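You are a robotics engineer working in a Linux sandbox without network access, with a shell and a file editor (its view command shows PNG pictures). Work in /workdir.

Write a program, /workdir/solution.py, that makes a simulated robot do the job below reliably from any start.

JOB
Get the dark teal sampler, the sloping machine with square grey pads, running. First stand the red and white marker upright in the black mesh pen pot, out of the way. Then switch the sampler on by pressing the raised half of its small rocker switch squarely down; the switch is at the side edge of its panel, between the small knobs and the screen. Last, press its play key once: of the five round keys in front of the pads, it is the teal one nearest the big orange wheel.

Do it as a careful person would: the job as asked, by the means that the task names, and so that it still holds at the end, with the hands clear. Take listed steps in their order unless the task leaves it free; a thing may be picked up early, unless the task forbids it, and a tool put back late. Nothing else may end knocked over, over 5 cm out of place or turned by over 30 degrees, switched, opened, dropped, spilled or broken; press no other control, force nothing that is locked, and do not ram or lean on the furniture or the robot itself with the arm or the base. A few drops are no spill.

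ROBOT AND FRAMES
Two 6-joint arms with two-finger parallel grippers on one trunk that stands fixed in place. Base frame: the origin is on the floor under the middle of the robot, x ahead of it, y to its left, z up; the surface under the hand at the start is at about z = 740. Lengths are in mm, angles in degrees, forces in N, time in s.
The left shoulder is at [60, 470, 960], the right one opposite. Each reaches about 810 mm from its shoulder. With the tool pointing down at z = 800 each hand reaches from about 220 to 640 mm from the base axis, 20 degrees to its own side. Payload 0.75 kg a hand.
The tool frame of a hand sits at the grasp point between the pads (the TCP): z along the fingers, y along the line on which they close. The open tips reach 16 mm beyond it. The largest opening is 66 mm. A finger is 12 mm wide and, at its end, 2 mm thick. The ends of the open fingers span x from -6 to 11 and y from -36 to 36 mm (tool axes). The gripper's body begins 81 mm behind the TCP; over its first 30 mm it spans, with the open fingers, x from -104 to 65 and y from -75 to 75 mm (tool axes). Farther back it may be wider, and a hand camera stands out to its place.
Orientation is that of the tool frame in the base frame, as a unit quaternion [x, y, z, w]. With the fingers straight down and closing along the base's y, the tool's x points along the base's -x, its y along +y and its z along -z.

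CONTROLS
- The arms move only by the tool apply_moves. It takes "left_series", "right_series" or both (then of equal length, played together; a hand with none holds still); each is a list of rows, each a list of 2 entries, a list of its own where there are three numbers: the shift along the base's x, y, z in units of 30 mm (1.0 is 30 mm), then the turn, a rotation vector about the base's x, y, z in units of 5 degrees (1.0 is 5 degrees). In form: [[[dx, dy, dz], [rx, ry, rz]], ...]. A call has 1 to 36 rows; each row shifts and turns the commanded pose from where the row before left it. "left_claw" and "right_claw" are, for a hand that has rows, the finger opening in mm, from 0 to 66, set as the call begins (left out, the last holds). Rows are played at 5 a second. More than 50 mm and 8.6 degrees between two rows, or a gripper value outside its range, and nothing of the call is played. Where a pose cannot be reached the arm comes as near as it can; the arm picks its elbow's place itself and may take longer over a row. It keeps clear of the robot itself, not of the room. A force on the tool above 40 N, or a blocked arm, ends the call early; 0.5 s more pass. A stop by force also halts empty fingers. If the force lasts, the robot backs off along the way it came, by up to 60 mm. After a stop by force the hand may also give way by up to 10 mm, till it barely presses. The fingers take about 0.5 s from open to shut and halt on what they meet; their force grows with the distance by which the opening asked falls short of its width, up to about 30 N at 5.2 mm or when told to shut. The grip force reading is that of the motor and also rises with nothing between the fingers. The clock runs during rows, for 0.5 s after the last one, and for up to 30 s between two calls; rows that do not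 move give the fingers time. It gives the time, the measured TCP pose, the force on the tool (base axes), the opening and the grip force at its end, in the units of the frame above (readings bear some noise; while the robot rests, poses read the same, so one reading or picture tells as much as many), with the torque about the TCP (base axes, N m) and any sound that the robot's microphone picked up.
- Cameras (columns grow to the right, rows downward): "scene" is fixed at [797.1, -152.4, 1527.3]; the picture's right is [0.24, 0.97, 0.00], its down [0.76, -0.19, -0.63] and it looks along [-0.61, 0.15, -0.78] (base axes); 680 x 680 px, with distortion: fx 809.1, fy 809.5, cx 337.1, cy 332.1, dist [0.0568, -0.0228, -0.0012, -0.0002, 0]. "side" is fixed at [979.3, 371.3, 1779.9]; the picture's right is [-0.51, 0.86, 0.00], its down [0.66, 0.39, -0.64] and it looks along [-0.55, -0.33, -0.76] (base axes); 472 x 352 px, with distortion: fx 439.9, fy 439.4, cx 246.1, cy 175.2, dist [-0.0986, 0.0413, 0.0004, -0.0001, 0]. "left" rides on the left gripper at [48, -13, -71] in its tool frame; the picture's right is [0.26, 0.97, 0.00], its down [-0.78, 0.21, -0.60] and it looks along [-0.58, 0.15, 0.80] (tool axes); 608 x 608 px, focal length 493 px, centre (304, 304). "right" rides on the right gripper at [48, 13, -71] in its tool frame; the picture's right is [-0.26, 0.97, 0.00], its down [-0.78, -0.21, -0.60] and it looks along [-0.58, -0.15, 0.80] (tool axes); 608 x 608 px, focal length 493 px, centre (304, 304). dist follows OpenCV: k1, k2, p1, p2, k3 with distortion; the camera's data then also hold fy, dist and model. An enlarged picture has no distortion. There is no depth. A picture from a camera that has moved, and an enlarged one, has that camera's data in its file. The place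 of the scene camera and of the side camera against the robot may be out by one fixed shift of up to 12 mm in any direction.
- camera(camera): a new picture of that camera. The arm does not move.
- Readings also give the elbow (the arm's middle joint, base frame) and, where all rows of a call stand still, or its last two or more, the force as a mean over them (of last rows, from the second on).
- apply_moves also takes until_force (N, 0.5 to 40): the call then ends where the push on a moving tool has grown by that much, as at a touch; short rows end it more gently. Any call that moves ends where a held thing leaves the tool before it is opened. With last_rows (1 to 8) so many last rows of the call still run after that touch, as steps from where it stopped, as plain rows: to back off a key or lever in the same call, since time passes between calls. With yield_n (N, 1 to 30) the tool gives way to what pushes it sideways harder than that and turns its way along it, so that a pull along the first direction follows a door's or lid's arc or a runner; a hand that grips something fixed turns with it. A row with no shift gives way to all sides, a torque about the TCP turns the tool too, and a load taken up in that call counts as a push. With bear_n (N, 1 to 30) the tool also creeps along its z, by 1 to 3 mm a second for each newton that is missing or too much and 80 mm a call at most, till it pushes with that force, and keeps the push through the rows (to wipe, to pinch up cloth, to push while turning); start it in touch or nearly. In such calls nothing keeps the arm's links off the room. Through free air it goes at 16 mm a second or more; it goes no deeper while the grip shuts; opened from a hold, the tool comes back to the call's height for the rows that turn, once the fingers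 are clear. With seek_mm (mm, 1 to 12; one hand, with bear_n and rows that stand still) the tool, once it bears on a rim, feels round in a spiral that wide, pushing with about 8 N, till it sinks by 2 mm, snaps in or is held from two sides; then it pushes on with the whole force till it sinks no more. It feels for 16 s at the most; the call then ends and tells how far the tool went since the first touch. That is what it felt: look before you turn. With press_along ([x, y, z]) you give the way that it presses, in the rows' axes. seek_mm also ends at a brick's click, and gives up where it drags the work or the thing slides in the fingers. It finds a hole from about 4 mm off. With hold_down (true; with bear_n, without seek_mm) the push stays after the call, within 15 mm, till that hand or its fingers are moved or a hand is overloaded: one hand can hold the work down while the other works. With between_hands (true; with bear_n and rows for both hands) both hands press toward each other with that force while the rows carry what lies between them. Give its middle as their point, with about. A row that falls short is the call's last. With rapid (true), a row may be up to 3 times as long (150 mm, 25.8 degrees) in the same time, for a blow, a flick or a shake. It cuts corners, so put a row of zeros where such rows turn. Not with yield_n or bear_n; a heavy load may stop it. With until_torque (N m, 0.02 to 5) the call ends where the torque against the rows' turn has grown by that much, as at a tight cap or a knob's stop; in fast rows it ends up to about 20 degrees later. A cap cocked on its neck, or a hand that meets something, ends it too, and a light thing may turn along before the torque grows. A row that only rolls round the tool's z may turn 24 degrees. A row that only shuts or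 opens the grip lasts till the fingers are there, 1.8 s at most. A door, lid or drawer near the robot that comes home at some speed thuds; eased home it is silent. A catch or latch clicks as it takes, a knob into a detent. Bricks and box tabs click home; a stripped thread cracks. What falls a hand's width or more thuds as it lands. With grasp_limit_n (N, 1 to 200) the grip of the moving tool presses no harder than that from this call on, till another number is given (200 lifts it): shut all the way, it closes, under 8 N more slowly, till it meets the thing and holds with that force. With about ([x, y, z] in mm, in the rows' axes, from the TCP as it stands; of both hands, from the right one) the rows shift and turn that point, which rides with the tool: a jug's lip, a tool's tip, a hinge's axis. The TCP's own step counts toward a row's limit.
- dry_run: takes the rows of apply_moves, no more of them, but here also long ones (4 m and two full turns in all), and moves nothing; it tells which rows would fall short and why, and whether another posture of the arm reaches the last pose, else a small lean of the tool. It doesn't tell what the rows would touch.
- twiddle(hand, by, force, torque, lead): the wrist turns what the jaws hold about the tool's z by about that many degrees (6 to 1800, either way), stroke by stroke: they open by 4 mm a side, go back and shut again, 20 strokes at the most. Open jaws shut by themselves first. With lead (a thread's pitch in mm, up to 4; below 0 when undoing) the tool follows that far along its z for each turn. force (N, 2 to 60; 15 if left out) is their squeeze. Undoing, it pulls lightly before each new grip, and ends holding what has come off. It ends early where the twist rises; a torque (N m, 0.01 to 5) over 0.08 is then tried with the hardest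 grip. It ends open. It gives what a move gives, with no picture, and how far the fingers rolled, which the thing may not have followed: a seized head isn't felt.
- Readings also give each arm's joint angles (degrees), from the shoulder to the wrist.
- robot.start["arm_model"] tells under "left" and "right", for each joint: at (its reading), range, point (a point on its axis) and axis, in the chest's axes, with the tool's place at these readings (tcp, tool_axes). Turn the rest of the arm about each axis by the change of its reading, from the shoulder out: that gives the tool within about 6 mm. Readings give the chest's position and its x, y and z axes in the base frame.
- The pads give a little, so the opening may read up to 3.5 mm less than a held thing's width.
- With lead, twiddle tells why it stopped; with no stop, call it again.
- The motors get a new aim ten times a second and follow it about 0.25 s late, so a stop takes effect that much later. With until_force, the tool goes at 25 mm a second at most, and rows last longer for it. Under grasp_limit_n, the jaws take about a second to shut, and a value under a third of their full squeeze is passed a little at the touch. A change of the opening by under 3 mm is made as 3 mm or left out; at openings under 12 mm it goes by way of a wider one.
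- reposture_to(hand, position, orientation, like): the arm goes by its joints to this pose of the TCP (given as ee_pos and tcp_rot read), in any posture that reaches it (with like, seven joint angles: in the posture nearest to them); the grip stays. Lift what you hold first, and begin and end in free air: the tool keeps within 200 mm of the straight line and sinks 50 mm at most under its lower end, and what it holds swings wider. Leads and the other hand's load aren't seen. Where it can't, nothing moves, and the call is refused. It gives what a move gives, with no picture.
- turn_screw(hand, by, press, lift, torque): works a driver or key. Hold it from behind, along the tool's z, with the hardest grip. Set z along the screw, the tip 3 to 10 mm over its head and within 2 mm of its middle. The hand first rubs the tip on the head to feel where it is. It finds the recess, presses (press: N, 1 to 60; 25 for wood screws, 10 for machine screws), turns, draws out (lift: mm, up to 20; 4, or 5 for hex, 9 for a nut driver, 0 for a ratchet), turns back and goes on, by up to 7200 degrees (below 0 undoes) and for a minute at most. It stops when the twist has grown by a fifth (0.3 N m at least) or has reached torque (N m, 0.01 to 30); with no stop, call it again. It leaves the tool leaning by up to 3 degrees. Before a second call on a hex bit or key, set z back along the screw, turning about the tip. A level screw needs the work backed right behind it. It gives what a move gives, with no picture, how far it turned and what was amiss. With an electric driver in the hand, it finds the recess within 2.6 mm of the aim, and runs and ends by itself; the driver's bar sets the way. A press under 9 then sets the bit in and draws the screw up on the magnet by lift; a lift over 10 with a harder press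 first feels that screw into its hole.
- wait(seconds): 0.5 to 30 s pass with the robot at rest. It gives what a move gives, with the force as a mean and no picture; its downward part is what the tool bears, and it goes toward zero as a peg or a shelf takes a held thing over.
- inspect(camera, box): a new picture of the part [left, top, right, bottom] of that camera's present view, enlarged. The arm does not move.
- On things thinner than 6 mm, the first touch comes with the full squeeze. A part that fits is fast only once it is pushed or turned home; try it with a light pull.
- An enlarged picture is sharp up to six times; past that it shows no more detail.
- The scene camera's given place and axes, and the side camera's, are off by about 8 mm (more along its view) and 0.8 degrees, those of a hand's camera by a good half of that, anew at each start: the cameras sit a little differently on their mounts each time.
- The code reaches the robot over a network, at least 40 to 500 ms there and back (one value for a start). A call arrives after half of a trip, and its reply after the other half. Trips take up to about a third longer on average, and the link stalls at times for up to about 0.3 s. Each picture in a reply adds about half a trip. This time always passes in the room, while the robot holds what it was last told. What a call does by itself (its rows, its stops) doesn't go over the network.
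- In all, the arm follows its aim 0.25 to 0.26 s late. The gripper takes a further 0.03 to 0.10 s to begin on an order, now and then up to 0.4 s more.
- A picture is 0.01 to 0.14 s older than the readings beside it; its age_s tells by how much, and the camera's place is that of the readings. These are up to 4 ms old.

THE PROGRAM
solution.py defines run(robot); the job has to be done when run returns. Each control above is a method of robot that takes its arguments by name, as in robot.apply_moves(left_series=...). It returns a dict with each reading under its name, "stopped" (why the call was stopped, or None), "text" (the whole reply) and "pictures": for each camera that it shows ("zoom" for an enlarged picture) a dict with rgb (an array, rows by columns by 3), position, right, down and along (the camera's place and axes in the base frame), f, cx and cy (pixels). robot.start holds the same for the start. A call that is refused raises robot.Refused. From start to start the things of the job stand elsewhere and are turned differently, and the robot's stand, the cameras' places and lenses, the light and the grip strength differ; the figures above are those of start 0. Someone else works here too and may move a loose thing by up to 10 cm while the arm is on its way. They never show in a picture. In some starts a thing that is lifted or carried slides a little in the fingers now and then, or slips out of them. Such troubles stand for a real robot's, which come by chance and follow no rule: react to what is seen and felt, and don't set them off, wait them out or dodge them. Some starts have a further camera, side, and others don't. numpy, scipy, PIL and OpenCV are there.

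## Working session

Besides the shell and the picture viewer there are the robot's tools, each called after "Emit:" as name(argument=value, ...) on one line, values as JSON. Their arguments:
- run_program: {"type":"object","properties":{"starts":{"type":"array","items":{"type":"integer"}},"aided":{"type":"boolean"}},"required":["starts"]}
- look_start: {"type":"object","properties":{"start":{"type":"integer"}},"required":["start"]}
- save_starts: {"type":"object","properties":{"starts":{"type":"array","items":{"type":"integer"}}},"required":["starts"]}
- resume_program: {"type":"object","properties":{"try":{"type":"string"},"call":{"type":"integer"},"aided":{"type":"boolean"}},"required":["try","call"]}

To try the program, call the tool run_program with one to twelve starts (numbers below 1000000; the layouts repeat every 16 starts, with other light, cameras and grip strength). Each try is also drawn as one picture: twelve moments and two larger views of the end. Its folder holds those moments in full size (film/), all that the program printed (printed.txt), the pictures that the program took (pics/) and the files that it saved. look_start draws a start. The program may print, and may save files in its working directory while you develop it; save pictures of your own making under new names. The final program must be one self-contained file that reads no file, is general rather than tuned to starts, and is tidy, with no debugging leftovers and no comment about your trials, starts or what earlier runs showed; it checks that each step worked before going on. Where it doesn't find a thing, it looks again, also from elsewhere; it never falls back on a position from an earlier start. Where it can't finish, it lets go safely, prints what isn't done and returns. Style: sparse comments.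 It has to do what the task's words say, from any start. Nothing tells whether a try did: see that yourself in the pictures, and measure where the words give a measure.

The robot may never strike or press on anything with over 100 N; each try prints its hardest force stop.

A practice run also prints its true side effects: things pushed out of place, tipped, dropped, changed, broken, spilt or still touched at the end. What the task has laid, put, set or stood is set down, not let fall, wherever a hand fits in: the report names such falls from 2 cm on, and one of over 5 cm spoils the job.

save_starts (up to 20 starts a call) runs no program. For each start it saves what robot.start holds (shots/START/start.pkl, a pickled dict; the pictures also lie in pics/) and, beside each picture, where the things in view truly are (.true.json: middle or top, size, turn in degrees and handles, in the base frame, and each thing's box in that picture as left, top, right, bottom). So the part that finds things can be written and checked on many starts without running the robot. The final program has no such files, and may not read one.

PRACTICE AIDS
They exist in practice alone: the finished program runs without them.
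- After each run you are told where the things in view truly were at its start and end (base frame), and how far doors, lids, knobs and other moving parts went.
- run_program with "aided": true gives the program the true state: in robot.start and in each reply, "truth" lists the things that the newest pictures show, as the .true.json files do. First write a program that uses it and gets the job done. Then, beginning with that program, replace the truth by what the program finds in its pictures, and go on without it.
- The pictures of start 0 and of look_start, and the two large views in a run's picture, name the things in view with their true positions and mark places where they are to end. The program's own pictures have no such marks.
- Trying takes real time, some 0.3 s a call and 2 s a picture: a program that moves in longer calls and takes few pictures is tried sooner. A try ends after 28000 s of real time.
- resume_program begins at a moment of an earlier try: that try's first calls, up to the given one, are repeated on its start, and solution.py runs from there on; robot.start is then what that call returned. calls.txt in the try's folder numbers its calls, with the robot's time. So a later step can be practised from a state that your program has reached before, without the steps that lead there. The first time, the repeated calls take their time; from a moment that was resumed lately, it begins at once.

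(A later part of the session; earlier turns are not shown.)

Emit:
run_program(starts=[200,201,202,203,204,205,206,207,208,209,210,211], aided=true)

```text
start 200: the program ran to its end; ended at 203 s after 75 calls; force stops 0; side effects: none; picture: runs/043_start200/film.png
truly, at the start (base frame, mm): marker pen middle [231.0, 61.0, 749.0], turned 93.0 degrees; pen pot top [278.0, 234.0, 744.0], turned 121.0 degrees; sampler power switch middle [568.0, 17.0, 822.0], turned to -12.0 degrees (shut -12.0, open 12.0); sampler play key middle [514.0, -196.0, 807.0], slid to -0.0 (shut 0.0, open 2.0); pen pot middle [278.0, 234.0, 789.0], turned 121.0 degrees; drinking glass middle [466.0, 236.0, 799.0], turned -90.0 degrees; sampler record gain knob middle [513.0, -9.0, 823.0], turned to 135.0 degrees (shut 0.0, open 270.0); sampler tempo wheel middle [464.0, -50.0, 814.0], turned to 90.0 degrees (shut 0.0, open 270.0); sampler volume knob middle [529.0, -42.0, 823.0], turned to 135.0 degrees (shut 0.0, open 270.0); sampler bar key middle [466.0, -96.0, 806.0], slid to -0.0 (shut 0.0, open 2.0); sampler step key middle [475.0, -116.0, 806.0], slid to -0.0 (shut 0.0, open 2.0); midi keyboard high a key middle [581.0, 169.0, 794.0], turned to -0.0 degrees (shut 0.0, open 3.0); sampler loop key middle [489.0, -85.0, 808.0], slid to -0.0 (shut 0.0, open 2.0); midi keyboard high b key middle [587.0, 144.0, 794.0], turned to -0.0 degrees (shut 0.0, open 3.0); midi keyboard high g key middle [581.0, 193.0, 794.0], turned to -0.0 degrees (shut 0.0, open 3.0); sampler tune knob middle [574.0, -21.0, 828.0], turned to 135.0 degrees (shut 0.0, open 270.0)
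truly, at the end (base frame, mm): marker pen middle [279.0, 233.0, 811.0], turned -92.0 degrees; pen pot top [278.0, 234.0, 744.0], turned 121.0 degrees; sampler power switch middle [569.0, 17.0, 823.0], turned to 12.0 degrees (shut -12.0, open 12.0); sampler play key middle [514.0, -196.0, 807.0], slid to -0.0 (shut 0.0, open 2.0); computer mouse scroll wheel middle [342.0, 370.0, 767.0], turned to -0.0 degrees (shut 0.0, open 360.0); computer mouse middle [315.0, 369.0, 761.0], turned -92.0 degrees; charging pad middle [412.0, 450.0, 745.0], turned -90.0 degrees; pen pot middle [278.0, 234.0, 789.0], turned 121.0 degrees; computer keyboard enter key middle [306.0, 604.0, 750.0], slid to -0.0 (shut 0.0, open 2.0); pad controller pad eleven middle [468.0, -604.0, 762.0], slid to -0.0 (shut 0.0, open 2.0); drinking glass middle [466.0, 236.0, 799.0], turned -90.0 degrees; midi keyboard middle d key middle [576.0, 428.0, 794.0], turned to -0.0 degrees (shut 0.0, open 3.0); sampler erase key middle [581.0, -341.0, 807.0], slid to -0.0 (shut 0.0, open 2.0); midi keyboard middle c key middle [588.0, 453.0, 794.0], turned to -0.0 degrees (shut 0.0, open 3.0); midi keyboard tenor a key middle [581.0, 498.0, 794.0], turned to -0.0 degrees (shut 0.0, open 3.0); sampler save key middle [564.0, -305.0, 807.0], slid to -0.0 (shut 0.0, open 2.0)
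truly, parts that move: sampler power switch turns from -12 (shut) to 12 (open) degrees: -12 at the start, -12 to 12 on the way, 12 at the end; sampler play key slides from 0 (shut) to 2 (open) mm: -0 at the start, -0 to 2 on the way, -0 at the end; sampler record gain knob turns from 0 (shut) to 270 (open) degrees: 135 at the start, 135 to 135 on the way, 135 at the end; sampler tempo wheel turns from 0 (shut) to 270 (open) degrees: 90 at the start, 90 to 90 on the way, 90 at the end; sampler volume knob turns from 0 (shut) to 270 (open) degrees: 135 at the start, 135 to 135 on the way, 135 at the end; sampler bar key slides from 0 (shut) to 2 (open) mm: -0 at the start, -0 to -0 on the way, -0 at the end; sampler step key slides from 0 (shut) to 2 (open) mm: -0 at the start, -0 to -0 on the way, -0 at the end; midi keyboard high a key turns from 0 (shut) to 3 (open) degrees: -0 at the start, -0 to -0 on the way, -0 at the end
press l 7 clicks 1
press r 5 clicks 1
The play key clicked once.
Done: the marker stands in the pot, the sampler is on and its play key was pressed.
calls 76 pics 22 cpu 16

start 201: the program ran to its end; ended at 264 s after 84 calls; force stops 0; side effects: none; picture: runs/043_start201/film.png
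truly, at the start (base frame, mm): marker pen middle [253.0, 185.0, 749.0], turned -110.0 degrees; pen pot top [368.0, 230.0, 744.0], turned -116.0 degrees; sampler power switch middle [618.0, 67.0, 822.0], turned to -12.0 degrees (shut -12.0, open 12.0); sampler play key middle [564.0, -146.0, 807.0], slid to -0.0 (shut 0.0, open 2.0); pen pot middle [368.0, 230.0, 789.0], turned -116.0 degrees; sampler tempo wheel middle [514.0, 0.0, 814.0], turned to 90.0 degrees (shut 0.0, open 270.0); sampler bar key middle [516.0, -46.0, 806.0], slid to -0.0 (shut 0.0, open 2.0); sampler step key middle [525.0, -66.0, 806.0], slid to -0.0 (shut 0.0, open 2.0); drinking glass middle [516.0, 286.0, 799.0], turned -90.0 degrees; sampler tap key middle [535.0, -85.0, 806.0], slid to -0.0 (shut 0.0, open 2.0); sampler loop key middle [540.0, -35.0, 808.0], slid to -0.0 (shut 0.0, open 2.0); sampler record gain knob middle [563.0, 42.0, 823.0], turned to 135.0 degrees (shut 0.0, open 270.0); sampler undo key middle [544.0, -105.0, 806.0], slid to -0.0 (shut 0.0, open 2.0); sampler song key middle [549.0, -55.0, 808.0], slid to -0.0 (shut 0.0, open 2.0); sampler trim key middle [558.0, -75.0, 808.0], slid to -0.0 (shut 0.0, open 2.0); sampler load key middle [567.0, -94.0, 808.0], slid to -0.0 (shut 0.0, open 2.0)
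truly, at the end (base frame, mm): marker pen middle [372.0, 252.0, 812.0], turned 74.0 degrees; pen pot top [368.0, 230.0, 744.0], turned -116.0 degrees; sampler power switch middle [618.0, 67.0, 823.0], turned to 12.0 degrees (shut -12.0, open 12.0); sampler play key middle [564.0, -146.0, 807.0], slid to -0.0 (shut 0.0, open 2.0); computer mouse scroll wheel middle [392.0, 421.0, 767.0], turned to -0.0 degrees (shut 0.0, open 360.0); computer mouse middle [365.0, 419.0, 761.0], turned -92.0 degrees; charging pad middle [462.0, 500.0, 745.0], turned -90.0 degrees; pen pot middle [368.0, 230.0, 789.0], turned -116.0 degrees; drinking glass middle [516.0, 286.0, 799.0], turned -90.0 degrees; computer keyboard right key middle [316.0, 635.0, 747.0], slid to -0.0 (shut 0.0, open 2.0); computer keyboard up key middle [337.0, 639.0, 748.0], slid to -0.0 (shut 0.0, open 2.0); pad controller pad eleven middle [518.0, -554.0, 762.0], slid to -0.0 (shut 0.0, open 2.0); computer keyboard close bracket key middle [378.0, 647.0, 751.0], slid to -0.0 (shut 0.0, open 2.0); computer keyboard enter key middle [356.0, 654.0, 750.0], slid to -0.0 (shut 0.0, open 2.0); computer keyboard delete key middle [399.0, 651.0, 753.0], slid to -0.0 (shut 0.0, open 2.0); computer keyboard down key middle [312.0, 656.0, 747.0], slid to -0.0 (shut 0.0, open 2.0)
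truly, parts that move: sampler power switch turns from -12 (shut) to 12 (open) degrees: -12 at the start, -12 to 12 on the way, 12 at the end; sampler play key slides from 0 (shut) to 2 (open) mm: -0 at the start, -0 to 2 on the way, -0 at the end; sampler tempo wheel turns from 0 (shut) to 270 (open) degrees: 90 at the start, 90 to 90 on the way, 90 at the end; sampler bar key slides from 0 (shut) to 2 (open) mm: -0 at the start, -0 to -0 on the way, -0 at the end; sampler step key slides from 0 (shut) to 2 (open) mm: -0 at the start, -0 to -0 on the way, -0 at the end; sampler tap key slides from 0 (shut) to 2 (open) mm: -0 at the start, -0 to -0 on the way, -0 at the end; sampler loop key slides from 0 (shut) to 2 (open) mm: -0 at the start, -0 to -0 on the way, -0 at the end; sampler record gain knob turns from 0 (shut) to 270 (open) degrees: 135 at the start, 135 to 135 on the way, 135 at the end
lost in follow_marker
press l 7 clicks 1
press r 5 clicks 1
The play key clicked once.
Done: the marker stands in the pot, the sampler is on and its play key was pressed.
calls 85 pics 25 cpu 15

start 202: the program ran to its end; ended at 238 s after 87 calls; force stops 0; side effects: none; picture: runs/043_start202/film.png
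truly, at the start (base frame, mm): marker pen middle [278.0, 63.0, 749.0], turned 19.0 degrees; pen pot top [235.0, 211.0, 744.0], turned 51.0 degrees; sampler power switch middle [568.0, -33.0, 822.0], turned to -12.0 degrees (shut -12.0, open 12.0); sampler play key middle [514.0, -246.0, 807.0], slid to -0.0 (shut 0.0, open 2.0); drinking glass middle [466.0, 186.0, 799.0], turned -90.0 degrees; pen pot middle [235.0, 211.0, 789.0], turned 51.0 degrees; sampler tempo wheel middle [464.0, -100.0, 814.0], turned to 90.0 degrees (shut 0.0, open 270.0); sampler record gain knob middle [513.0, -58.0, 823.0], turned to 135.0 degrees (shut 0.0, open 270.0); computer mouse scroll wheel middle [342.0, 321.0, 767.0], turned to -0.0 degrees (shut 0.0, open 360.0); sampler bar key middle [466.0, -146.0, 806.0], slid to -0.0 (shut 0.0, open 2.0); midi keyboard high a key middle [581.0, 119.0, 794.0], turned to -0.0 degrees (shut 0.0, open 3.0); computer mouse middle [315.0, 319.0, 761.0], turned -92.0 degrees; midi keyboard high g key middle [581.0, 143.0, 794.0], turned to -0.0 degrees (shut 0.0, open 3.0); sampler step key middle [475.0, -166.0, 806.0], slid to -0.0 (shut 0.0, open 2.0); sampler loop key middle [490.0, -135.0, 808.0], slid to -0.0 (shut 0.0, open 2.0); midi keyboard high b key middle [587.0, 94.0, 794.0], turned to -0.0 degrees (shut 0.0, open 3.0)
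truly, at the end (base frame, mm): marker pen middle [236.0, 211.0, 811.0], turned -144.0 degrees; pen pot top [235.0, 211.0, 744.0], turned 51.0 degrees; sampler power switch middle [568.0, -33.0, 823.0], turned to 12.0 degrees (shut -12.0, open 12.0); sampler play key middle [514.0, -246.0, 807.0], slid to -0.0 (shut 0.0, open 2.0); computer mouse scroll wheel middle [342.0, 321.0, 767.0], turned to -0.0 degrees (shut 0.0, open 360.0); computer keyboard enter key middle [306.0, 554.0, 750.0], slid to -0.0 (shut 0.0, open 2.0); charging pad middle [412.0, 400.0, 745.0], turned -90.0 degrees; computer mouse middle [315.0, 319.0, 761.0], turned -92.0 degrees; sampler save key middle [564.0, -355.0, 807.0], slid to -0.0 (shut 0.0, open 2.0); sampler record key middle [548.0, -318.0, 807.0], slid to -0.0 (shut 0.0, open 2.0); sampler erase key middle [581.0, -391.0, 807.0], slid to -0.0 (shut 0.0, open 2.0); sampler stop key middle [531.0, -282.0, 807.0], slid to -0.0 (shut 0.0, open 2.0); midi keyboard tenor a key middle [581.0, 448.0, 794.0], turned to -0.0 degrees (shut 0.0, open 3.0); midi keyboard tenor g key middle [581.0, 472.0, 794.0], turned to -0.0 degrees (shut 0.0, open 3.0); midi keyboard middle d key middle [576.0, 378.0, 794.0], turned to -0.0 degrees (shut 0.0, open 3.0); midi keyboard tenor b key middle [587.0, 423.0, 794.0], turned to -0.0 degrees (shut 0.0, open 3.0)
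truly, parts that move: sampler power switch turns from -12 (shut) to 12 (open) degrees: -12 at the start, -12 to 12 on the way, 12 at the end; sampler play key slides from 0 (shut) to 2 (open) mm: -0 at the start, -0 to 2 on the way, -0 at the end; sampler tempo wheel turns from 0 (shut) to 270 (open) degrees: 90 at the start, 90 to 90 on the way, 90 at the end; sampler record gain knob turns from 0 (shut) to 270 (open) degrees: 135 at the start, 135 to 135 on the way, 135 at the end; computer mouse scroll wheel turns from 0 (shut) to 360 (open) degrees: -0 at the start, -0 to -0 on the way, -0 at the end; sampler bar key slides from 0 (shut) to 2 (open) mm: -0 at the start, -0 to -0 on the way, -0 at the end; midi keyboard high a key turns from 0 (shut) to 3 (open) degrees: -0 at the start, -0 to -0 on the way, -0 at the end; midi keyboard high g key turns from 0 (shut) to 3 (open) degrees: -0 at the start, -0 to -0 on the way, -0 at the end
press r 7 clicks 1
press r 5 clicks 1
The play key clicked once.
Done: the marker stands in the pot, the sampler is on and its play key was pressed.
calls 88 pics 29 cpu 20

start 203: the program ran to its end; ended at 206 s after 77 calls; force stops 0; side effects: none; picture: runs/043_start203/film.png
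truly, at the start (base frame, mm): marker pen middle [325.0, 118.0, 749.0], turned -151.0 degrees; pen pot top [398.0, 262.0, 744.0], turned -150.0 degrees; sampler power switch middle [618.0, 17.0, 822.0], turned to -12.0 degrees (shut -12.0, open 12.0); sampler play key middle [564.0, -196.0, 807.0], slid to -0.0 (shut 0.0, open 2.0); pen pot middle [398.0, 262.0, 789.0], turned -150.0 degrees; sampler tempo wheel middle [514.0, -50.0, 814.0], turned to 90.0 degrees (shut 0.0, open 270.0); sampler bar key middle [516.0, -96.0, 806.0], slid to -0.0 (shut 0.0, open 2.0); drinking glass middle [516.0, 236.0, 799.0], turned -90.0 degrees; sampler step key middle [525.0, -116.0, 806.0], slid to -0.0 (shut 0.0, open 2.0); sampler loop key middle [539.0, -85.0, 808.0], slid to -0.0 (shut 0.0, open 2.0); computer mouse scroll wheel middle [392.0, 370.0, 767.0], turned to -0.0 degrees (shut 0.0, open 360.0); sampler tap key middle [535.0, -136.0, 806.0], slid to -0.0 (shut 0.0, open 2.0); computer mouse middle [365.0, 369.0, 761.0], turned -92.0 degrees; sampler song key middle [549.0, -105.0, 808.0], slid to -0.0 (shut 0.0, open 2.0); sampler record gain knob middle [563.0, -9.0, 823.0], turned to 135.0 degrees (shut 0.0, open 270.0); sampler undo key middle [544.0, -156.0, 806.0], slid to -0.0 (shut 0.0, open 2.0)
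truly, at the end (base frame, mm): marker pen middle [405.0, 280.0, 811.0], turned 72.0 degrees; sampler power switch middle [619.0, 17.0, 823.0], turned to 12.0 degrees (shut -12.0, open 12.0); sampler play key middle [564.0, -196.0, 807.0], slid to -0.0 (shut 0.0, open 2.0); computer mouse scroll wheel middle [392.0, 370.0, 767.0], turned to -0.0 degrees (shut 0.0, open 360.0); computer mouse middle [365.0, 369.0, 761.0], turned -92.0 degrees; computer keyboard up key middle [337.0, 589.0, 748.0], slid to -0.0 (shut 0.0, open 2.0); computer keyboard right key middle [316.0, 585.0, 747.0], slid to -0.0 (shut 0.0, open 2.0); charging pad middle [462.0, 450.0, 745.0], turned -90.0 degrees; computer keyboard close bracket key middle [378.0, 597.0, 751.0], slid to -0.0 (shut 0.0, open 2.0); pen pot middle [398.0, 262.0, 789.0], turned -150.0 degrees; computer keyboard enter key middle [356.0, 604.0, 750.0], slid to -0.0 (shut 0.0, open 2.0); computer keyboard delete key middle [399.0, 601.0, 753.0], slid to -0.0 (shut 0.0, open 2.0); computer keyboard slash key middle [333.0, 610.0, 748.0], slid to -0.0 (shut 0.0, open 2.0); computer keyboard down key middle [312.0, 606.0, 747.0], slid to -0.0 (shut 0.0, open 2.0); computer keyboard open bracket key middle [374.0, 618.0, 751.0], slid to -0.0 (shut 0.0, open 2.0); computer keyboard minus key middle [395.0, 622.0, 753.0], slid to -0.0 (shut 0.0, open 2.0)
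truly, parts that move: sampler power switch turns from -12 (shut) to 12 (open) degrees: -12 at the start, -12 to 12 on the way, 12 at the end; sampler play key slides from 0 (shut) to 2 (open) mm: -0 at the start, -0 to 2 on the way, -0 at the end; sampler tempo wheel turns from 0 (shut) to 270 (open) degrees: 90 at the start, 90 to 90 on the way, 90 at the end; sampler bar key slides from 0 (shut) to 2 (open) mm: -0 at the start, -0 to -0 on the way, -0 at the end; sampler step key slides from 0 (shut) to 2 (open) mm: -0 at the start, -0 to -0 on the way, -0 at the end; sampler loop key slides from 0 (shut) to 2 (open) mm: -0 at the start, -0 to -0 on the way, -0 at the end; computer mouse scroll wheel turns from 0 (shut) to 360 (open) degrees: -0 at the start, -0 to -0 on the way, -0 at the end; sampler tap key slides from 0 (shut) to 2 (open) mm: -0 at the start, -0 to -0 on the way, -0 at the end
press l 7 clicks 1
press r 5 clicks 1
The play key clicked once.
Done: the marker stands in the pot, the sampler is on and its play key was pressed.
calls 78 pics 22 cpu 16

start 204: the program ran to its end; ended at 227 s after 80 calls; force stops 0; side effects: none; picture: runs/043_start204/film.png
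truly, at the start (base frame, mm): marker pen middle [324.0, 140.0, 749.0], turned 63.0 degrees; pen pot top [283.0, 266.0, 744.0], turned -171.0 degrees; sampler power switch middle [618.0, 67.0, 822.0], turned to -12.0 degrees (shut -12.0, open 12.0); sampler play key middle [564.0, -146.0, 807.0], slid to -0.0 (shut 0.0, open 2.0); sampler tempo wheel middle [514.0, 0.0, 814.0], turned to 90.0 degrees (shut 0.0, open 270.0); sampler bar key middle [516.0, -46.0, 806.0], slid to -0.0 (shut 0.0, open 2.0); sampler step key middle [525.0, -66.0, 806.0], slid to -0.0 (shut 0.0, open 2.0); sampler tap key middle [535.0, -86.0, 806.0], slid to -0.0 (shut 0.0, open 2.0); sampler loop key middle [539.0, -35.0, 808.0], slid to -0.0 (shut 0.0, open 2.0); pen pot middle [283.0, 266.0, 789.0], turned -171.0 degrees; sampler song key middle [549.0, -55.0, 808.0], slid to -0.0 (shut 0.0, open 2.0); sampler undo key middle [544.0, -106.0, 806.0], slid to -0.0 (shut 0.0, open 2.0); sampler trim key middle [558.0, -75.0, 808.0], slid to -0.0 (shut 0.0, open 2.0); sampler record gain knob middle [563.0, 41.0, 823.0], turned to 135.0 degrees (shut 0.0, open 270.0); sampler load key middle [567.0, -95.0, 808.0], slid to -0.0 (shut 0.0, open 2.0); sampler volume knob middle [579.0, 8.0, 823.0], turned to 135.0 degrees (shut 0.0, open 270.0)
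truly, at the end (base frame, mm): marker pen middle [283.0, 266.0, 811.0], turned 76.0 degrees; pen pot top [283.0, 266.0, 744.0], turned -171.0 degrees; sampler power switch middle [619.0, 67.0, 823.0], turned to 12.0 degrees (shut -12.0, open 12.0); sampler play key middle [564.0, -146.0, 807.0], slid to -0.0 (shut 0.0, open 2.0); computer mouse scroll wheel middle [392.0, 420.0, 767.0], turned to -0.0 degrees (shut 0.0, open 360.0); computer mouse middle [365.0, 419.0, 761.0], turned -92.0 degrees; pen pot middle [283.0, 266.0, 789.0], turned -171.0 degrees; charging pad middle [462.0, 500.0, 745.0], turned -90.0 degrees; drinking glass middle [516.0, 286.0, 799.0], turned -90.0 degrees; computer keyboard right key middle [316.0, 635.0, 747.0], slid to -0.0 (shut 0.0, open 2.0); computer keyboard up key middle [337.0, 639.0, 748.0], slid to -0.0 (shut 0.0, open 2.0); pad controller pad eleven middle [518.0, -554.0, 762.0], slid to -0.0 (shut 0.0, open 2.0); computer keyboard close bracket key middle [378.0, 647.0, 751.0], slid to -0.0 (shut 0.0, open 2.0); computer keyboard enter key middle [356.0, 654.0, 750.0], slid to -0.0 (shut 0.0, open 2.0); computer keyboard down key middle [312.0, 656.0, 747.0], slid to -0.0 (shut 0.0, open 2.0); computer keyboard slash key middle [333.0, 660.0, 748.0], slid to -0.0 (shut 0.0, open 2.0)
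truly, parts that move: sampler power switch turns from -12 (shut) to 12 (open) degrees: -12 at the start, -12 to 12 on the way, 12 at the end; sampler play key slides from 0 (shut) to 2 (open) mm: -0 at the start, -0 to 2 on the way, -0 at the end; sampler tempo wheel turns from 0 (shut) to 270 (open) degrees: 90 at the start, 90 to 90 on the way, 90 at the end; sampler bar key slides from 0 (shut) to 2 (open) mm: -0 at the start, -0 to -0 on the way, -0 at the end; sampler step key slides from 0 (shut) to 2 (open) mm: -0 at the start, -0 to -0 on the way, -0 at the end; sampler tap key slides from 0 (shut) to 2 (open) mm: -0 at the start, -0 to -0 on the way, -0 at the end; sampler loop key slides from 0 (shut) to 2 (open) mm: -0 at the start, -0 to -0 on the way, -0 at the end; sampler song key slides from 0 (shut) to 2 (open) mm: -0 at the start, -0 to -0 on the way, -0 at the end
lost in follow_marker
press l 7 clicks 1
press r 5 clicks 1
The play key clicked once.
Done: the marker stands in the pot, the sampler is on and its play key was pressed.
calls 81 pics 24 cpu 15

start 205: the program ran to its end; ended at 213 s after 75 calls; force stops 0; side effects: none; picture: runs/043_start205/film.png
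truly, at the start (base frame, mm): marker pen middle [351.0, 47.0, 749.0], turned -10.0 degrees; pen pot top [411.0, 141.0, 744.0], turned 76.0 degrees; sampler power switch middle [618.0, -33.0, 822.0], turned to -12.0 degrees (shut -12.0, open 12.0); sampler play key middle [564.0, -246.0, 807.0], slid to -0.0 (shut 0.0, open 2.0); pen pot middle [411.0, 141.0, 789.0], turned 76.0 degrees; drinking glass middle [516.0, 186.0, 799.0], turned -90.0 degrees; computer mouse scroll wheel middle [392.0, 321.0, 767.0], turned to -0.0 degrees (shut 0.0, open 360.0); computer mouse middle [365.0, 319.0, 761.0], turned -92.0 degrees; sampler tempo wheel middle [514.0, -100.0, 814.0], turned to 90.0 degrees (shut 0.0, open 270.0); sampler bar key middle [516.0, -146.0, 806.0], slid to -0.0 (shut 0.0, open 2.0); sampler step key middle [525.0, -166.0, 806.0], slid to -0.0 (shut 0.0, open 2.0); sampler tap key middle [535.0, -185.0, 806.0], slid to -0.0 (shut 0.0, open 2.0); sampler loop key middle [540.0, -135.0, 808.0], slid to -0.0 (shut 0.0, open 2.0); sampler undo key middle [544.0, -205.0, 806.0], slid to -0.0 (shut 0.0, open 2.0); sampler song key middle [549.0, -155.0, 808.0], slid to -0.0 (shut 0.0, open 2.0); sampler trim key middle [558.0, -175.0, 808.0], slid to -0.0 (shut 0.0, open 2.0)
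truly, at the end (base frame, mm): marker pen middle [412.0, 141.0, 811.0], turned 55.0 degrees; pen pot top [411.0, 141.0, 744.0], turned 76.0 degrees; sampler power switch middle [618.0, -33.0, 823.0], turned to 12.0 degrees (shut -12.0, open 12.0); sampler play key middle [564.0, -246.0, 807.0], slid to -0.0 (shut 0.0, open 2.0); computer mouse scroll wheel middle [392.0, 321.0, 767.0], turned to -0.0 degrees (shut 0.0, open 360.0); computer keyboard up key middle [337.0, 539.0, 748.0], slid to -0.0 (shut 0.0, open 2.0); computer keyboard right key middle [316.0, 535.0, 747.0], slid to -0.0 (shut 0.0, open 2.0); computer keyboard close bracket key middle [378.0, 547.0, 751.0], slid to -0.0 (shut 0.0, open 2.0); computer keyboard enter key middle [356.0, 554.0, 750.0], slid to -0.0 (shut 0.0, open 2.0); computer keyboard delete key middle [399.0, 551.0, 753.0], slid to -0.0 (shut 0.0, open 2.0); computer keyboard slash key middle [333.0, 560.0, 748.0], slid to -0.0 (shut 0.0, open 2.0); computer mouse middle [365.0, 319.0, 761.0], turned -92.0 degrees; computer keyboard down key middle [312.0, 556.0, 747.0], slid to -0.0 (shut 0.0, open 2.0); computer keyboard open bracket key middle [374.0, 568.0, 751.0], slid to -0.0 (shut 0.0, open 2.0); computer keyboard minus key middle [395.0, 572.0, 753.0], slid to -0.0 (shut 0.0, open 2.0); computer keyboard full stop key middle [329.0, 581.0, 748.0], slid to -0.0 (shut 0.0, open 2.0)
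truly, parts that move: sampler power switch turns from -12 (shut) to 12 (open) degrees: -12 at the start, -12 to 12 on the way, 12 at the end; sampler play key slides from 0 (shut) to 2 (open) mm: -0 at the start, -0 to 2 on the way, -0 at the end; computer mouse scroll wheel turns from 0 (shut) to 360 (open) degrees: -0 at the start, -0 to -0 on the way, -0 at the end; sampler tempo wheel turns from 0 (shut) to 270 (open) degrees: 90 at the start, 90 to 90 on the way, 90 at the end; sampler bar key slides from 0 (shut) to 2 (open) mm: -0 at the start, -0 to -0 on the way, -0 at the end; sampler step key slides from 0 (shut) to 2 (open) mm: -0 at the start, -0 to -0 on the way, -0 at the end; sampler tap key slides from 0 (shut) to 2 (open) mm: -0 at the start, -0 to -0 on the way, -0 at the end; sampler loop key slides from 0 (shut) to 2 (open) mm: -0 at the start, -0 to -0 on the way, -0 at the end
press r 7 clicks 1
press r 5 clicks 1
The play key clicked once.
Done: the marker stands in the pot, the sampler is on and its play key was pressed.
calls 76 pics 22 cpu 17

start 206: the program ran to its end; ended at 222 s after 73 calls; force stops 0; side effects: none; picture: runs/043_start206/film.png
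truly, at the start (base frame, mm): marker pen middle [277.0, 17.0, 749.0], turned 55.0 degrees; pen pot top [310.0, 177.0, 744.0], turned 7.0 degrees; sampler power switch middle [568.0, -33.0, 822.0], turned to -12.0 degrees (shut -12.0, open 12.0); sampler play key middle [514.0, -246.0, 807.0], slid to -0.0 (shut 0.0, open 2.0); pen pot middle [310.0, 177.0, 789.0], turned 7.0 degrees; sampler tempo wheel middle [464.0, -100.0, 814.0], turned to 90.0 degrees (shut 0.0, open 270.0); sampler bar key middle [466.0, -146.0, 806.0], slid to -0.0 (shut 0.0, open 2.0); sampler step key middle [475.0, -166.0, 806.0], slid to -0.0 (shut 0.0, open 2.0); drinking glass middle [466.0, 186.0, 799.0], turned -90.0 degrees; sampler loop key middle [490.0, -135.0, 808.0], slid to -0.0 (shut 0.0, open 2.0); sampler tap key middle [485.0, -185.0, 806.0], slid to -0.0 (shut 0.0, open 2.0); sampler song key middle [499.0, -155.0, 808.0], slid to -0.0 (shut 0.0, open 2.0); sampler undo key middle [494.0, -205.0, 806.0], slid to -0.0 (shut 0.0, open 2.0); sampler trim key middle [508.0, -175.0, 808.0], slid to -0.0 (shut 0.0, open 2.0); sampler record gain knob middle [513.0, -58.0, 823.0], turned to 135.0 degrees (shut 0.0, open 270.0); sampler volume knob middle [529.0, -92.0, 823.0], turned to 135.0 degrees (shut 0.0, open 270.0)
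truly, at the end (base frame, mm): marker pen middle [321.0, 197.0, 812.0], turned 72.0 degrees; pen pot top [310.0, 177.0, 744.0], turned 7.0 degrees; sampler power switch middle [568.0, -33.0, 823.0], turned to 12.0 degrees (shut -12.0, open 12.0); sampler play key middle [514.0, -246.0, 807.0], slid to -0.0 (shut 0.0, open 2.0); computer mouse scroll wheel middle [342.0, 321.0, 767.0], turned to -0.0 degrees (shut 0.0, open 360.0); computer keyboard close bracket key middle [328.0, 547.0, 751.0], slid to -0.0 (shut 0.0, open 2.0); computer mouse middle [315.0, 319.0, 761.0], turned -92.0 degrees; computer keyboard delete key middle [349.0, 551.0, 753.0], slid to -0.0 (shut 0.0, open 2.0); charging pad middle [412.0, 400.0, 745.0], turned -90.0 degrees; computer keyboard up key middle [287.0, 539.0, 748.0], slid to -0.0 (shut 0.0, open 2.0); computer keyboard enter key middle [306.0, 554.0, 750.0], slid to -0.0 (shut 0.0, open 2.0); computer keyboard right key middle [266.0, 535.0, 747.0], slid to -0.0 (shut 0.0, open 2.0); computer keyboard open bracket key middle [324.0, 568.0, 751.0], slid to -0.0 (shut 0.0, open 2.0); computer keyboard minus key middle [345.0, 572.0, 753.0], slid to -0.0 (shut 0.0, open 2.0); computer keyboard slash key middle [283.0, 560.0, 748.0], slid to -0.0 (shut 0.0, open 2.0); computer keyboard down key middle [262.0, 556.0, 747.0], slid to -0.0 (shut 0.0, open 2.0)
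truly, parts that move: sampler power switch turns from -12 (shut) to 12 (open) degrees: -12 at the start, -12 to 12 on the way, 12 at the end; sampler play key slides from 0 (shut) to 2 (open) mm: -0 at the start, -0 to 2 on the way, -0 at the end; sampler tempo wheel turns from 0 (shut) to 270 (open) degrees: 90 at the start, 90 to 90 on the way, 90 at the end; sampler bar key slides from 0 (shut) to 2 (open) mm: -0 at the start, -0 to -0 on the way, -0 at the end; sampler step key slides from 0 (shut) to 2 (open) mm: -0 at the start, -0 to -0 on the way, -0 at the end; sampler loop key slides from 0 (shut) to 2 (open) mm: -0 at the start, -0 to -0 on the way, -0 at the end; sampler tap key slides from 0 (shut) to 2 (open) mm: -0 at the start, -0 to -0 on the way, -0 at the end; sampler song key slides from 0 (shut) to 2 (open) mm: -0 at the start, -0 to -0 on the way, -0 at the end
press r 7 clicks 1
press r 5 clicks 1
The play key clicked once.
Done: the marker stands in the pot, the sampler is on and its play key was pressed.
calls 74 pics 22 cpu 18

start 207: the program ran to its end; ended at 205 s after 76 calls; force stops 0; side effects: none; picture: runs/043_start207/film.png
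truly, at the start (base frame, mm): marker pen middle [360.0, 39.0, 749.0], turned 45.0 degrees; pen pot top [317.0, 171.0, 744.0], turned 175.0 degrees; sampler power switch middle [618.0, -33.0, 822.0], turned to -12.0 degrees (shut -12.0, open 12.0); sampler play key middle [564.0, -246.0, 807.0], slid to -0.0 (shut 0.0, open 2.0); sampler tempo wheel middle [514.0, -100.0, 814.0], turned to 90.0 degrees (shut 0.0, open 270.0); sampler bar key middle [516.0, -146.0, 806.0], slid to -0.0 (shut 0.0, open 2.0); sampler step key middle [525.0, -166.0, 806.0], slid to -0.0 (shut 0.0, open 2.0); pen pot middle [317.0, 171.0, 789.0], turned 175.0 degrees; sampler tap key middle [535.0, -186.0, 806.0], slid to -0.0 (shut 0.0, open 2.0); sampler loop key middle [539.0, -135.0, 808.0], slid to -0.0 (shut 0.0, open 2.0); sampler song key middle [549.0, -155.0, 808.0], slid to -0.0 (shut 0.0, open 2.0); sampler undo key middle [544.0, -206.0, 806.0], slid to -0.0 (shut 0.0, open 2.0); sampler trim key middle [558.0, -175.0, 808.0], slid to -0.0 (shut 0.0, open 2.0); sampler load key middle [567.0, -195.0, 808.0], slid to -0.0 (shut 0.0, open 2.0); sampler record gain knob middle [563.0, -59.0, 823.0], turned to 135.0 degrees (shut 0.0, open 270.0); sampler volume knob middle [579.0, -92.0, 823.0], turned to 135.0 degrees (shut 0.0, open 270.0)
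truly, at the end (base frame, mm): marker pen middle [315.0, 174.0, 811.0], turned 63.0 degrees; pen pot top [317.0, 171.0, 744.0], turned 175.0 degrees; sampler power switch middle [618.0, -33.0, 823.0], turned to 12.0 degrees (shut -12.0, open 12.0); sampler play key middle [564.0, -246.0, 807.0], slid to -0.0 (shut 0.0, open 2.0); computer mouse scroll wheel middle [392.0, 320.0, 767.0], turned to -0.0 degrees (shut 0.0, open 360.0); computer keyboard up key middle [337.0, 539.0, 748.0], slid to -0.0 (shut 0.0, open 2.0); computer keyboard right key middle [316.0, 535.0, 747.0], slid to -0.0 (shut 0.0, open 2.0); computer mouse middle [365.0, 319.0, 761.0], turned -92.0 degrees; computer keyboard close bracket key middle [378.0, 547.0, 751.0], slid to -0.0 (shut 0.0, open 2.0); computer keyboard enter key middle [356.0, 554.0, 750.0], slid to -0.0 (shut 0.0, open 2.0); computer keyboard slash key middle [333.0, 560.0, 748.0], slid to -0.0 (shut 0.0, open 2.0); computer keyboard down key middle [312.0, 556.0, 747.0], slid to -0.0 (shut 0.0, open 2.0); computer keyboard delete key middle [399.0, 551.0, 753.0], slid to -0.0 (shut 0.0, open 2.0); computer keyboard open bracket key middle [374.0, 568.0, 751.0], slid to -0.0 (shut 0.0, open 2.0); computer keyboard minus key middle [395.0, 572.0, 753.0], slid to -0.0 (shut 0.0, open 2.0); computer keyboard full stop key middle [329.0, 581.0, 748.0], slid to -0.0 (shut 0.0, open 2.0)
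truly, parts that move: sampler power switch turns from -12 (shut) to 12 (open) degrees: -12 at the start, -12 to 12 on the way, 12 at the end; sampler play key slides from 0 (shut) to 2 (open) mm: -0 at the start, -0 to 2 on the way, -0 at the end; sampler tempo wheel turns from 0 (shut) to 270 (open) degrees: 90 at the start, 90 to 90 on the way, 90 at the end; sampler bar key slides from 0 (shut) to 2 (open) mm: -0 at the start, -0 to -0 on the way, -0 at the end; sampler step key slides from 0 (shut) to 2 (open) mm: -0 at the start, -0 to -0 on the way, -0 at the end; sampler tap key slides from 0 (shut) to 2 (open) mm: -0 at the start, -0 to -0 on the way, -0 at the end; sampler loop key slides from 0 (shut) to 2 (open) mm: -0 at the start, -0 to -0 on the way, -0 at the end; sampler song key slides from 0 (shut) to 2 (open) mm: -0 at the start, -0 to -0 on the way, -0 at the end
press r 7 clicks 1
press r 5 clicks 1
The play key clicked once.
Done: the marker stands in the pot, the sampler is on and its play key was pressed.
calls 77 pics 22 cpu 17

start 208: the program ran to its end; ended at 229 s after 79 calls; force stops 0; side effects: none; picture: runs/043_start208/film.png
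truly, at the start (base frame, mm): marker pen middle [245.0, 64.0, 749.0], turned -83.0 degrees; pen pot top [332.0, 196.0, 744.0], turned 130.0 degrees; sampler power switch middle [568.0, 17.0, 822.0], turned to -12.0 degrees (shut -12.0, open 12.0); sampler play key middle [514.0, -196.0, 807.0], slid to -0.0 (shut 0.0, open 2.0); sampler tempo wheel middle [464.0, -50.0, 814.0], turned to 90.0 degrees (shut 0.0, open 270.0); sampler bar key middle [466.0, -96.0, 806.0], slid to -0.0 (shut 0.0, open 2.0); sampler step key middle [475.0, -116.0, 806.0], slid to -0.0 (shut 0.0, open 2.0); sampler loop key middle [490.0, -85.0, 808.0], slid to -0.0 (shut 0.0, open 2.0); sampler tap key middle [485.0, -135.0, 806.0], slid to -0.0 (shut 0.0, open 2.0); sampler song key middle [499.0, -105.0, 808.0], slid to -0.0 (shut 0.0, open 2.0); sampler undo key middle [494.0, -155.0, 806.0], slid to -0.0 (shut 0.0, open 2.0); sampler trim key middle [508.0, -125.0, 808.0], slid to -0.0 (shut 0.0, open 2.0); sampler record gain knob middle [513.0, -8.0, 823.0], turned to 135.0 degrees (shut 0.0, open 270.0); sampler volume knob middle [529.0, -42.0, 823.0], turned to 135.0 degrees (shut 0.0, open 270.0); sampler load key middle [517.0, -144.0, 808.0], slid to -0.0 (shut 0.0, open 2.0); sampler attack slider middle [538.0, -77.0, 820.0], slid to 8.0 (shut 0.0, open 50.0)
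truly, at the end (base frame, mm): marker pen middle [343.0, 217.0, 812.0], turned 70.0 degrees; pen pot top [332.0, 196.0, 744.0], turned 130.0 degrees; sampler power switch middle [568.0, 17.0, 823.0], turned to 12.0 degrees (shut -12.0, open 12.0); sampler play key middle [514.0, -196.0, 807.0], slid to -0.0 (shut 0.0, open 2.0); computer mouse scroll wheel middle [342.0, 371.0, 767.0], turned to -0.0 degrees (shut 0.0, open 360.0); computer mouse middle [315.0, 369.0, 761.0], turned -92.0 degrees; charging pad middle [412.0, 450.0, 745.0], turned -90.0 degrees; computer keyboard enter key middle [306.0, 604.0, 750.0], slid to -0.0 (shut 0.0, open 2.0); pad controller pad eleven middle [468.0, -604.0, 762.0], slid to -0.0 (shut 0.0, open 2.0); midi keyboard middle d key middle [576.0, 428.0, 794.0], turned to -0.0 degrees (shut 0.0, open 3.0); sampler erase key middle [581.0, -341.0, 807.0], slid to -0.0 (shut 0.0, open 2.0); drinking glass middle [466.0, 236.0, 799.0], turned -90.0 degrees; sampler save key middle [564.0, -305.0, 807.0], slid to -0.0 (shut 0.0, open 2.0); midi keyboard tenor a key middle [581.0, 498.0, 794.0], turned to -0.0 degrees (shut 0.0, open 3.0); sampler record key middle [548.0, -268.0, 807.0], slid to -0.0 (shut 0.0, open 2.0); midi keyboard middle c key middle [588.0, 453.0, 794.0], turned to -0.0 degrees (shut 0.0, open 3.0)
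truly, parts that move: sampler power switch turns from -12 (shut) to 12 (open) degrees: -12 at the start, -12 to 12 on the way, 12 at the end; sampler play key slides from 0 (shut) to 2 (open) mm: -0 at the start, -0 to 2 on the way, -0 at the end; sampler tempo wheel turns from 0 (shut) to 270 (open) degrees: 90 at the start, 90 to 90 on the way, 90 at the end; sampler bar key slides from 0 (shut) to 2 (open) mm: -0 at the start, -0 to -0 on the way, -0 at the end; sampler step key slides from 0 (shut) to 2 (open) mm: -0 at the start, -0 to -0 on the way, -0 at the end; sampler loop key slides from 0 (shut) to 2 (open) mm: -0 at the start, -0 to -0 on the way, -0 at the end; sampler tap key slides from 0 (shut) to 2 (open) mm: -0 at the start, -0 to -0 on the way, -0 at the end; sampler song key slides from 0 (shut) to 2 (open) mm: -0 at the start, -0 to -0 on the way, -0 at the end
press l 7 clicks 1
press r 5 clicks 1
The play key clicked once.
Done: the marker stands in the pot, the sampler is on and its play key was pressed.
calls 80 pics 23 cpu 15

start 209: the program ran to its end; ended at 203 s after 76 calls; force stops 0; side effects: none; picture: runs/043_start209/film.png
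truly, at the start (base frame, mm): marker pen middle [346.0, 64.0, 749.0], turned 50.0 degrees; pen pot top [265.0, 255.0, 744.0], turned 27.0 degrees; sampler power switch middle [618.0, 17.0, 822.0], turned to -12.0 degrees (shut -12.0, open 12.0); sampler play key middle [564.0, -196.0, 807.0], slid to -0.0 (shut 0.0, open 2.0); pen pot middle [265.0, 255.0, 789.0], turned 27.0 degrees; sampler bar key middle [516.0, -96.0, 806.0], slid to -0.0 (shut 0.0, open 2.0); sampler tempo wheel middle [514.0, -50.0, 814.0], turned to 90.0 degrees (shut 0.0, open 270.0); sampler step key middle [525.0, -116.0, 806.0], slid to -0.0 (shut 0.0, open 2.0); sampler tap key middle [535.0, -135.0, 806.0], slid to -0.0 (shut 0.0, open 2.0); sampler loop key middle [540.0, -85.0, 808.0], slid to -0.0 (shut 0.0, open 2.0); sampler undo key middle [544.0, -155.0, 806.0], slid to -0.0 (shut 0.0, open 2.0); sampler song key middle [549.0, -105.0, 808.0], slid to -0.0 (shut 0.0, open 2.0); sampler trim key middle [558.0, -125.0, 808.0], slid to -0.0 (shut 0.0, open 2.0); drinking glass middle [516.0, 236.0, 799.0], turned -90.0 degrees; sampler load key middle [567.0, -144.0, 808.0], slid to -0.0 (shut 0.0, open 2.0); sampler record gain knob middle [563.0, -8.0, 823.0], turned to 135.0 degrees (shut 0.0, open 270.0)
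truly, at the end (base frame, mm): marker pen middle [265.0, 257.0, 811.0], turned -142.0 degrees; pen pot top [265.0, 255.0, 744.0], turned 27.0 degrees; sampler power switch middle [618.0, 17.0, 823.0], turned to 12.0 degrees (shut -12.0, open 12.0); sampler play key middle [564.0, -196.0, 807.0], slid to -0.0 (shut 0.0, open 2.0); computer mouse scroll wheel middle [392.0, 371.0, 767.0], turned to -0.0 degrees (shut 0.0, open 360.0); computer mouse middle [365.0, 369.0, 761.0], turned -92.0 degrees; pen pot middle [265.0, 255.0, 789.0], turned 27.0 degrees; charging pad middle [462.0, 450.0, 745.0], turned -90.0 degrees; computer keyboard enter key middle [356.0, 604.0, 750.0], slid to -0.0 (shut 0.0, open 2.0); pad controller pad eleven middle [518.0, -604.0, 762.0], slid to -0.0 (shut 0.0, open 2.0); drinking glass middle [516.0, 236.0, 799.0], turned -90.0 degrees; sampler save key middle [614.0, -305.0, 807.0], slid to -0.0 (shut 0.0, open 2.0); sampler erase key middle [631.0, -341.0, 807.0], slid to -0.0 (shut 0.0, open 2.0); midi keyboard middle d key middle [626.0, 428.0, 794.0], turned to -0.0 degrees (shut 0.0, open 3.0); sampler record key middle [598.0, -268.0, 807.0], slid to -0.0 (shut 0.0, open 2.0); midi keyboard tenor a key middle [631.0, 498.0, 794.0], turned to -0.0 degrees (shut 0.0, open 3.0)
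truly, parts that move: sampler power switch turns from -12 (shut) to 12 (open) degrees: -12 at the start, -12 to 12 on the way, 12 at the end; sampler play key slides from 0 (shut) to 2 (open) mm: -0 at the start, -0 to 2 on the way, -0 at the end; sampler bar key slides from 0 (shut) to 2 (open) mm: -0 at the start, -0 to -0 on the way, -0 at the end; sampler tempo wheel turns from 0 (shut) to 270 (open) degrees: 90 at the start, 90 to 90 on the way, 90 at the end; sampler step key slides from 0 (shut) to 2 (open) mm: -0 at the start, -0 to -0 on the way, -0 at the end; sampler tap key slides from 0 (shut) to 2 (open) mm: -0 at the start, -0 to -0 on the way, -0 at the end; sampler loop key slides from 0 (shut) to 2 (open) mm: -0 at the start, -0 to -0 on the way, -0 at the end; sampler undo key slides from 0 (shut) to 2 (open) mm: -0 at the start, -0 to -0 on the way, -0 at the end
press l 7 clicks 1
press r 5 clicks 1
The play key clicked once.
Done: the marker stands in the pot, the sampler is on and its play key was pressed.
calls 77 pics 22 cpu 15

start 210: the program ran to its end; ended at 212 s after 76 calls; force stops 0; side effects: none; picture: runs/043_start210/film.png
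truly, at the start (base frame, mm): marker pen middle [304.0, 139.0, 749.0], turned -158.0 degrees; pen pot top [305.0, 251.0, 744.0], turned 153.0 degrees; sampler power switch middle [568.0, 17.0, 822.0], turned to -12.0 degrees (shut -12.0, open 12.0); sampler play key middle [514.0, -196.0, 807.0], slid to -0.0 (shut 0.0, open 2.0); sampler tempo wheel middle [464.0, -50.0, 814.0], turned to 90.0 degrees (shut 0.0, open 270.0); sampler bar key middle [466.0, -96.0, 806.0], slid to -0.0 (shut 0.0, open 2.0); sampler step key middle [475.0, -116.0, 806.0], slid to -0.0 (shut 0.0, open 2.0); sampler tap key middle [485.0, -135.0, 806.0], slid to -0.0 (shut 0.0, open 2.0); sampler loop key middle [490.0, -85.0, 808.0], slid to -0.0 (shut 0.0, open 2.0); sampler song key middle [499.0, -105.0, 808.0], slid to -0.0 (shut 0.0, open 2.0); sampler undo key middle [494.0, -155.0, 806.0], slid to -0.0 (shut 0.0, open 2.0); sampler trim key middle [508.0, -125.0, 808.0], slid to -0.0 (shut 0.0, open 2.0); sampler load key middle [517.0, -144.0, 808.0], slid to -0.0 (shut 0.0, open 2.0); sampler volume knob middle [529.0, -42.0, 823.0], turned to 135.0 degrees (shut 0.0, open 270.0); sampler attack slider middle [538.0, -77.0, 820.0], slid to 8.0 (shut 0.0, open 50.0); sampler record gain knob middle [513.0, -8.0, 823.0], turned to 135.0 degrees (shut 0.0, open 270.0)
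truly, at the end (base frame, mm): marker pen middle [305.0, 271.0, 811.0], turned -87.0 degrees; pen pot top [305.0, 251.0, 744.0], turned 153.0 degrees; sampler power switch middle [568.0, 17.0, 823.0], turned to 12.0 degrees (shut -12.0, open 12.0); sampler play key middle [514.0, -196.0, 807.0], slid to -0.0 (shut 0.0, open 2.0); computer mouse scroll wheel middle [342.0, 371.0, 767.0], turned to -0.0 degrees (shut 0.0, open 360.0); computer mouse middle [315.0, 369.0, 761.0], turned -92.0 degrees; charging pad middle [412.0, 450.0, 745.0], turned -90.0 degrees; computer keyboard close bracket key middle [328.0, 597.0, 751.0], slid to -0.0 (shut 0.0, open 2.0); computer keyboard delete key middle [349.0, 601.0, 753.0], slid to -0.0 (shut 0.0, open 2.0); pen pot middle [305.0, 251.0, 789.0], turned 153.0 degrees; computer keyboard up key middle [287.0, 589.0, 748.0], slid to -0.0 (shut 0.0, open 2.0); computer keyboard enter key middle [306.0, 604.0, 750.0], slid to -0.0 (shut 0.0, open 2.0); computer keyboard right key middle [266.0, 585.0, 747.0], slid to -0.0 (shut 0.0, open 2.0); computer keyboard open bracket key middle [324.0, 618.0, 751.0], slid to -0.0 (shut 0.0, open 2.0); computer keyboard minus key middle [345.0, 622.0, 753.0], slid to -0.0 (shut 0.0, open 2.0); computer keyboard slash key middle [283.0, 610.0, 748.0], slid to -0.0 (shut 0.0, open 2.0)
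truly, parts that move: sampler power switch turns from -12 (shut) to 12 (open) degrees: -12 at the start, -12 to 12 on the way, 12 at the end; sampler play key slides from 0 (shut) to 2 (open) mm: -0 at the start, -0 to 2 on the way, -0 at the end; sampler tempo wheel turns from 0 (shut) to 270 (open) degrees: 90 at the start, 90 to 90 on the way, 90 at the end; sampler bar key slides from 0 (shut) to 2 (open) mm: -0 at the start, -0 to -0 on the way, -0 at the end; sampler step key slides from 0 (shut) to 2 (open) mm: -0 at the start, -0 to -0 on the way, -0 at the end; sampler tap key slides from 0 (shut) to 2 (open) mm: -0 at the start, -0 to -0 on the way, -0 at the end; sampler loop key slides from 0 (shut) to 2 (open) mm: -0 at the start, -0 to -0 on the way, -0 at the end; sampler song key slides from 0 (shut) to 2 (open) mm: -0 at the start, -0 to -0 on the way, -0 at the end
press l 7 clicks 1
press r 5 clicks 1
The play key clicked once.
Done: the marker stands in the pot, the sampler is on and its play key was pressed.
calls 77 pics 23 cpu 16

start 211: the program ran to its end; ended at 200 s after 73 calls; force stops 0; side effects: none; picture: runs/043_start211/film.png
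truly, at the start (base frame, mm): marker pen middle [333.0, 116.0, 749.0], turned -179.0 degrees; pen pot top [272.0, 219.0, 744.0], turned 96.0 degrees; sampler power switch middle [568.0, -33.0, 822.0], turned to -12.0 degrees (shut -12.0, open 12.0); sampler play key middle [514.0, -246.0, 807.0], slid to -0.0 (shut 0.0, open 2.0); pen pot middle [272.0, 219.0, 789.0], turned 96.0 degrees; drinking glass middle [466.0, 186.0, 799.0], turned -90.0 degrees; computer mouse scroll wheel middle [342.0, 321.0, 767.0], turned to -0.0 degrees (shut 0.0, open 360.0); computer mouse middle [315.0, 319.0, 761.0], turned -92.0 degrees; sampler record gain knob middle [513.0, -58.0, 823.0], turned to 135.0 degrees (shut 0.0, open 270.0); midi keyboard high g key middle [581.0, 143.0, 794.0], turned to -0.0 degrees (shut 0.0, open 3.0); midi keyboard high a key middle [581.0, 119.0, 794.0], turned to -0.0 degrees (shut 0.0, open 3.0); midi keyboard high d key middle [576.0, 213.0, 794.0], turned to -0.0 degrees (shut 0.0, open 3.0); sampler tempo wheel middle [464.0, -100.0, 814.0], turned to 90.0 degrees (shut 0.0, open 270.0); midi keyboard high f key middle [587.0, 168.0, 794.0], turned to -0.0 degrees (shut 0.0, open 3.0); midi keyboard high e key middle [588.0, 188.0, 794.0], turned to -0.0 degrees (shut 0.0, open 3.0); midi keyboard high b key middle [587.0, 94.0, 794.0], turned to -0.0 degrees (shut 0.0, open 3.0)
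truly, at the end (base frame, mm): marker pen middle [278.0, 241.0, 812.0], turned 89.0 degrees; pen pot top [272.0, 219.0, 744.0], turned 96.0 degrees; sampler power switch middle [568.0, -33.0, 823.0], turned to 12.0 degrees (shut -12.0, open 12.0); sampler play key middle [514.0, -246.0, 807.0], slid to -0.0 (shut 0.0, open 2.0); computer mouse scroll wheel middle [342.0, 321.0, 767.0], turned to -0.0 degrees (shut 0.0, open 360.0); computer keyboard close bracket key middle [328.0, 547.0, 751.0], slid to -0.0 (shut 0.0, open 2.0); computer keyboard delete key middle [349.0, 551.0, 753.0], slid to -0.0 (shut 0.0, open 2.0); computer keyboard up key middle [287.0, 539.0, 748.0], slid to -0.0 (shut 0.0, open 2.0); charging pad middle [412.0, 400.0, 745.0], turned -90.0 degrees; computer keyboard enter key middle [306.0, 554.0, 750.0], slid to -0.0 (shut 0.0, open 2.0); computer mouse middle [315.0, 319.0, 761.0], turned -92.0 degrees; computer keyboard right key middle [266.0, 535.0, 747.0], slid to -0.0 (shut 0.0, open 2.0); computer keyboard open bracket key middle [324.0, 568.0, 751.0], slid to -0.0 (shut 0.0, open 2.0); computer keyboard minus key middle [345.0, 572.0, 753.0], slid to -0.0 (shut 0.0, open 2.0); computer keyboard slash key middle [283.0, 560.0, 748.0], slid to -0.0 (shut 0.0, open 2.0); computer keyboard down key middle [262.0, 556.0, 747.0], slid to -0.0 (shut 0.0, open 2.0)
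truly, parts that move: sampler power switch turns from -12 (shut) to 12 (open) degrees: -12 at the start, -12 to 12 on the way, 12 at the end; sampler play key slides from 0 (shut) to 2 (open) mm: -0 at the start, -0 to 2 on the way, -0 at the end; computer mouse scroll wheel turns from 0 (shut) to 360 (open) degrees: -0 at the start, -0 to -0 on the way, -0 at the end; sampler record gain knob turns from 0 (shut) to 270 (open) degrees: 135 at the start, 135 to 135 on the way, 135 at the end; midi keyboard high g key turns from 0 (shut) to 3 (open) degrees: -0 at the start, -0 to -0 on the way, -0 at the end; midi keyboard high a key turns from 0 (shut) to 3 (open) degrees: -0 at the start, -0 to -0 on the way, -0 at the end; midi keyboard high d key turns from 0 (shut) to 3 (open) degrees: -0 at the start, -0 to -0 on the way, -0 at the end; sampler tempo wheel turns from 0 (shut) to 270 (open) degrees: 90 at the start, 90 to 90 on the way, 90 at the end
press r 7 clicks 1
press r 5 clicks 1
The play key clicked once.
Done: the marker stands in the pot, the sampler is on and its play key was pressed.
calls 74 pics 22 cpu 18
```

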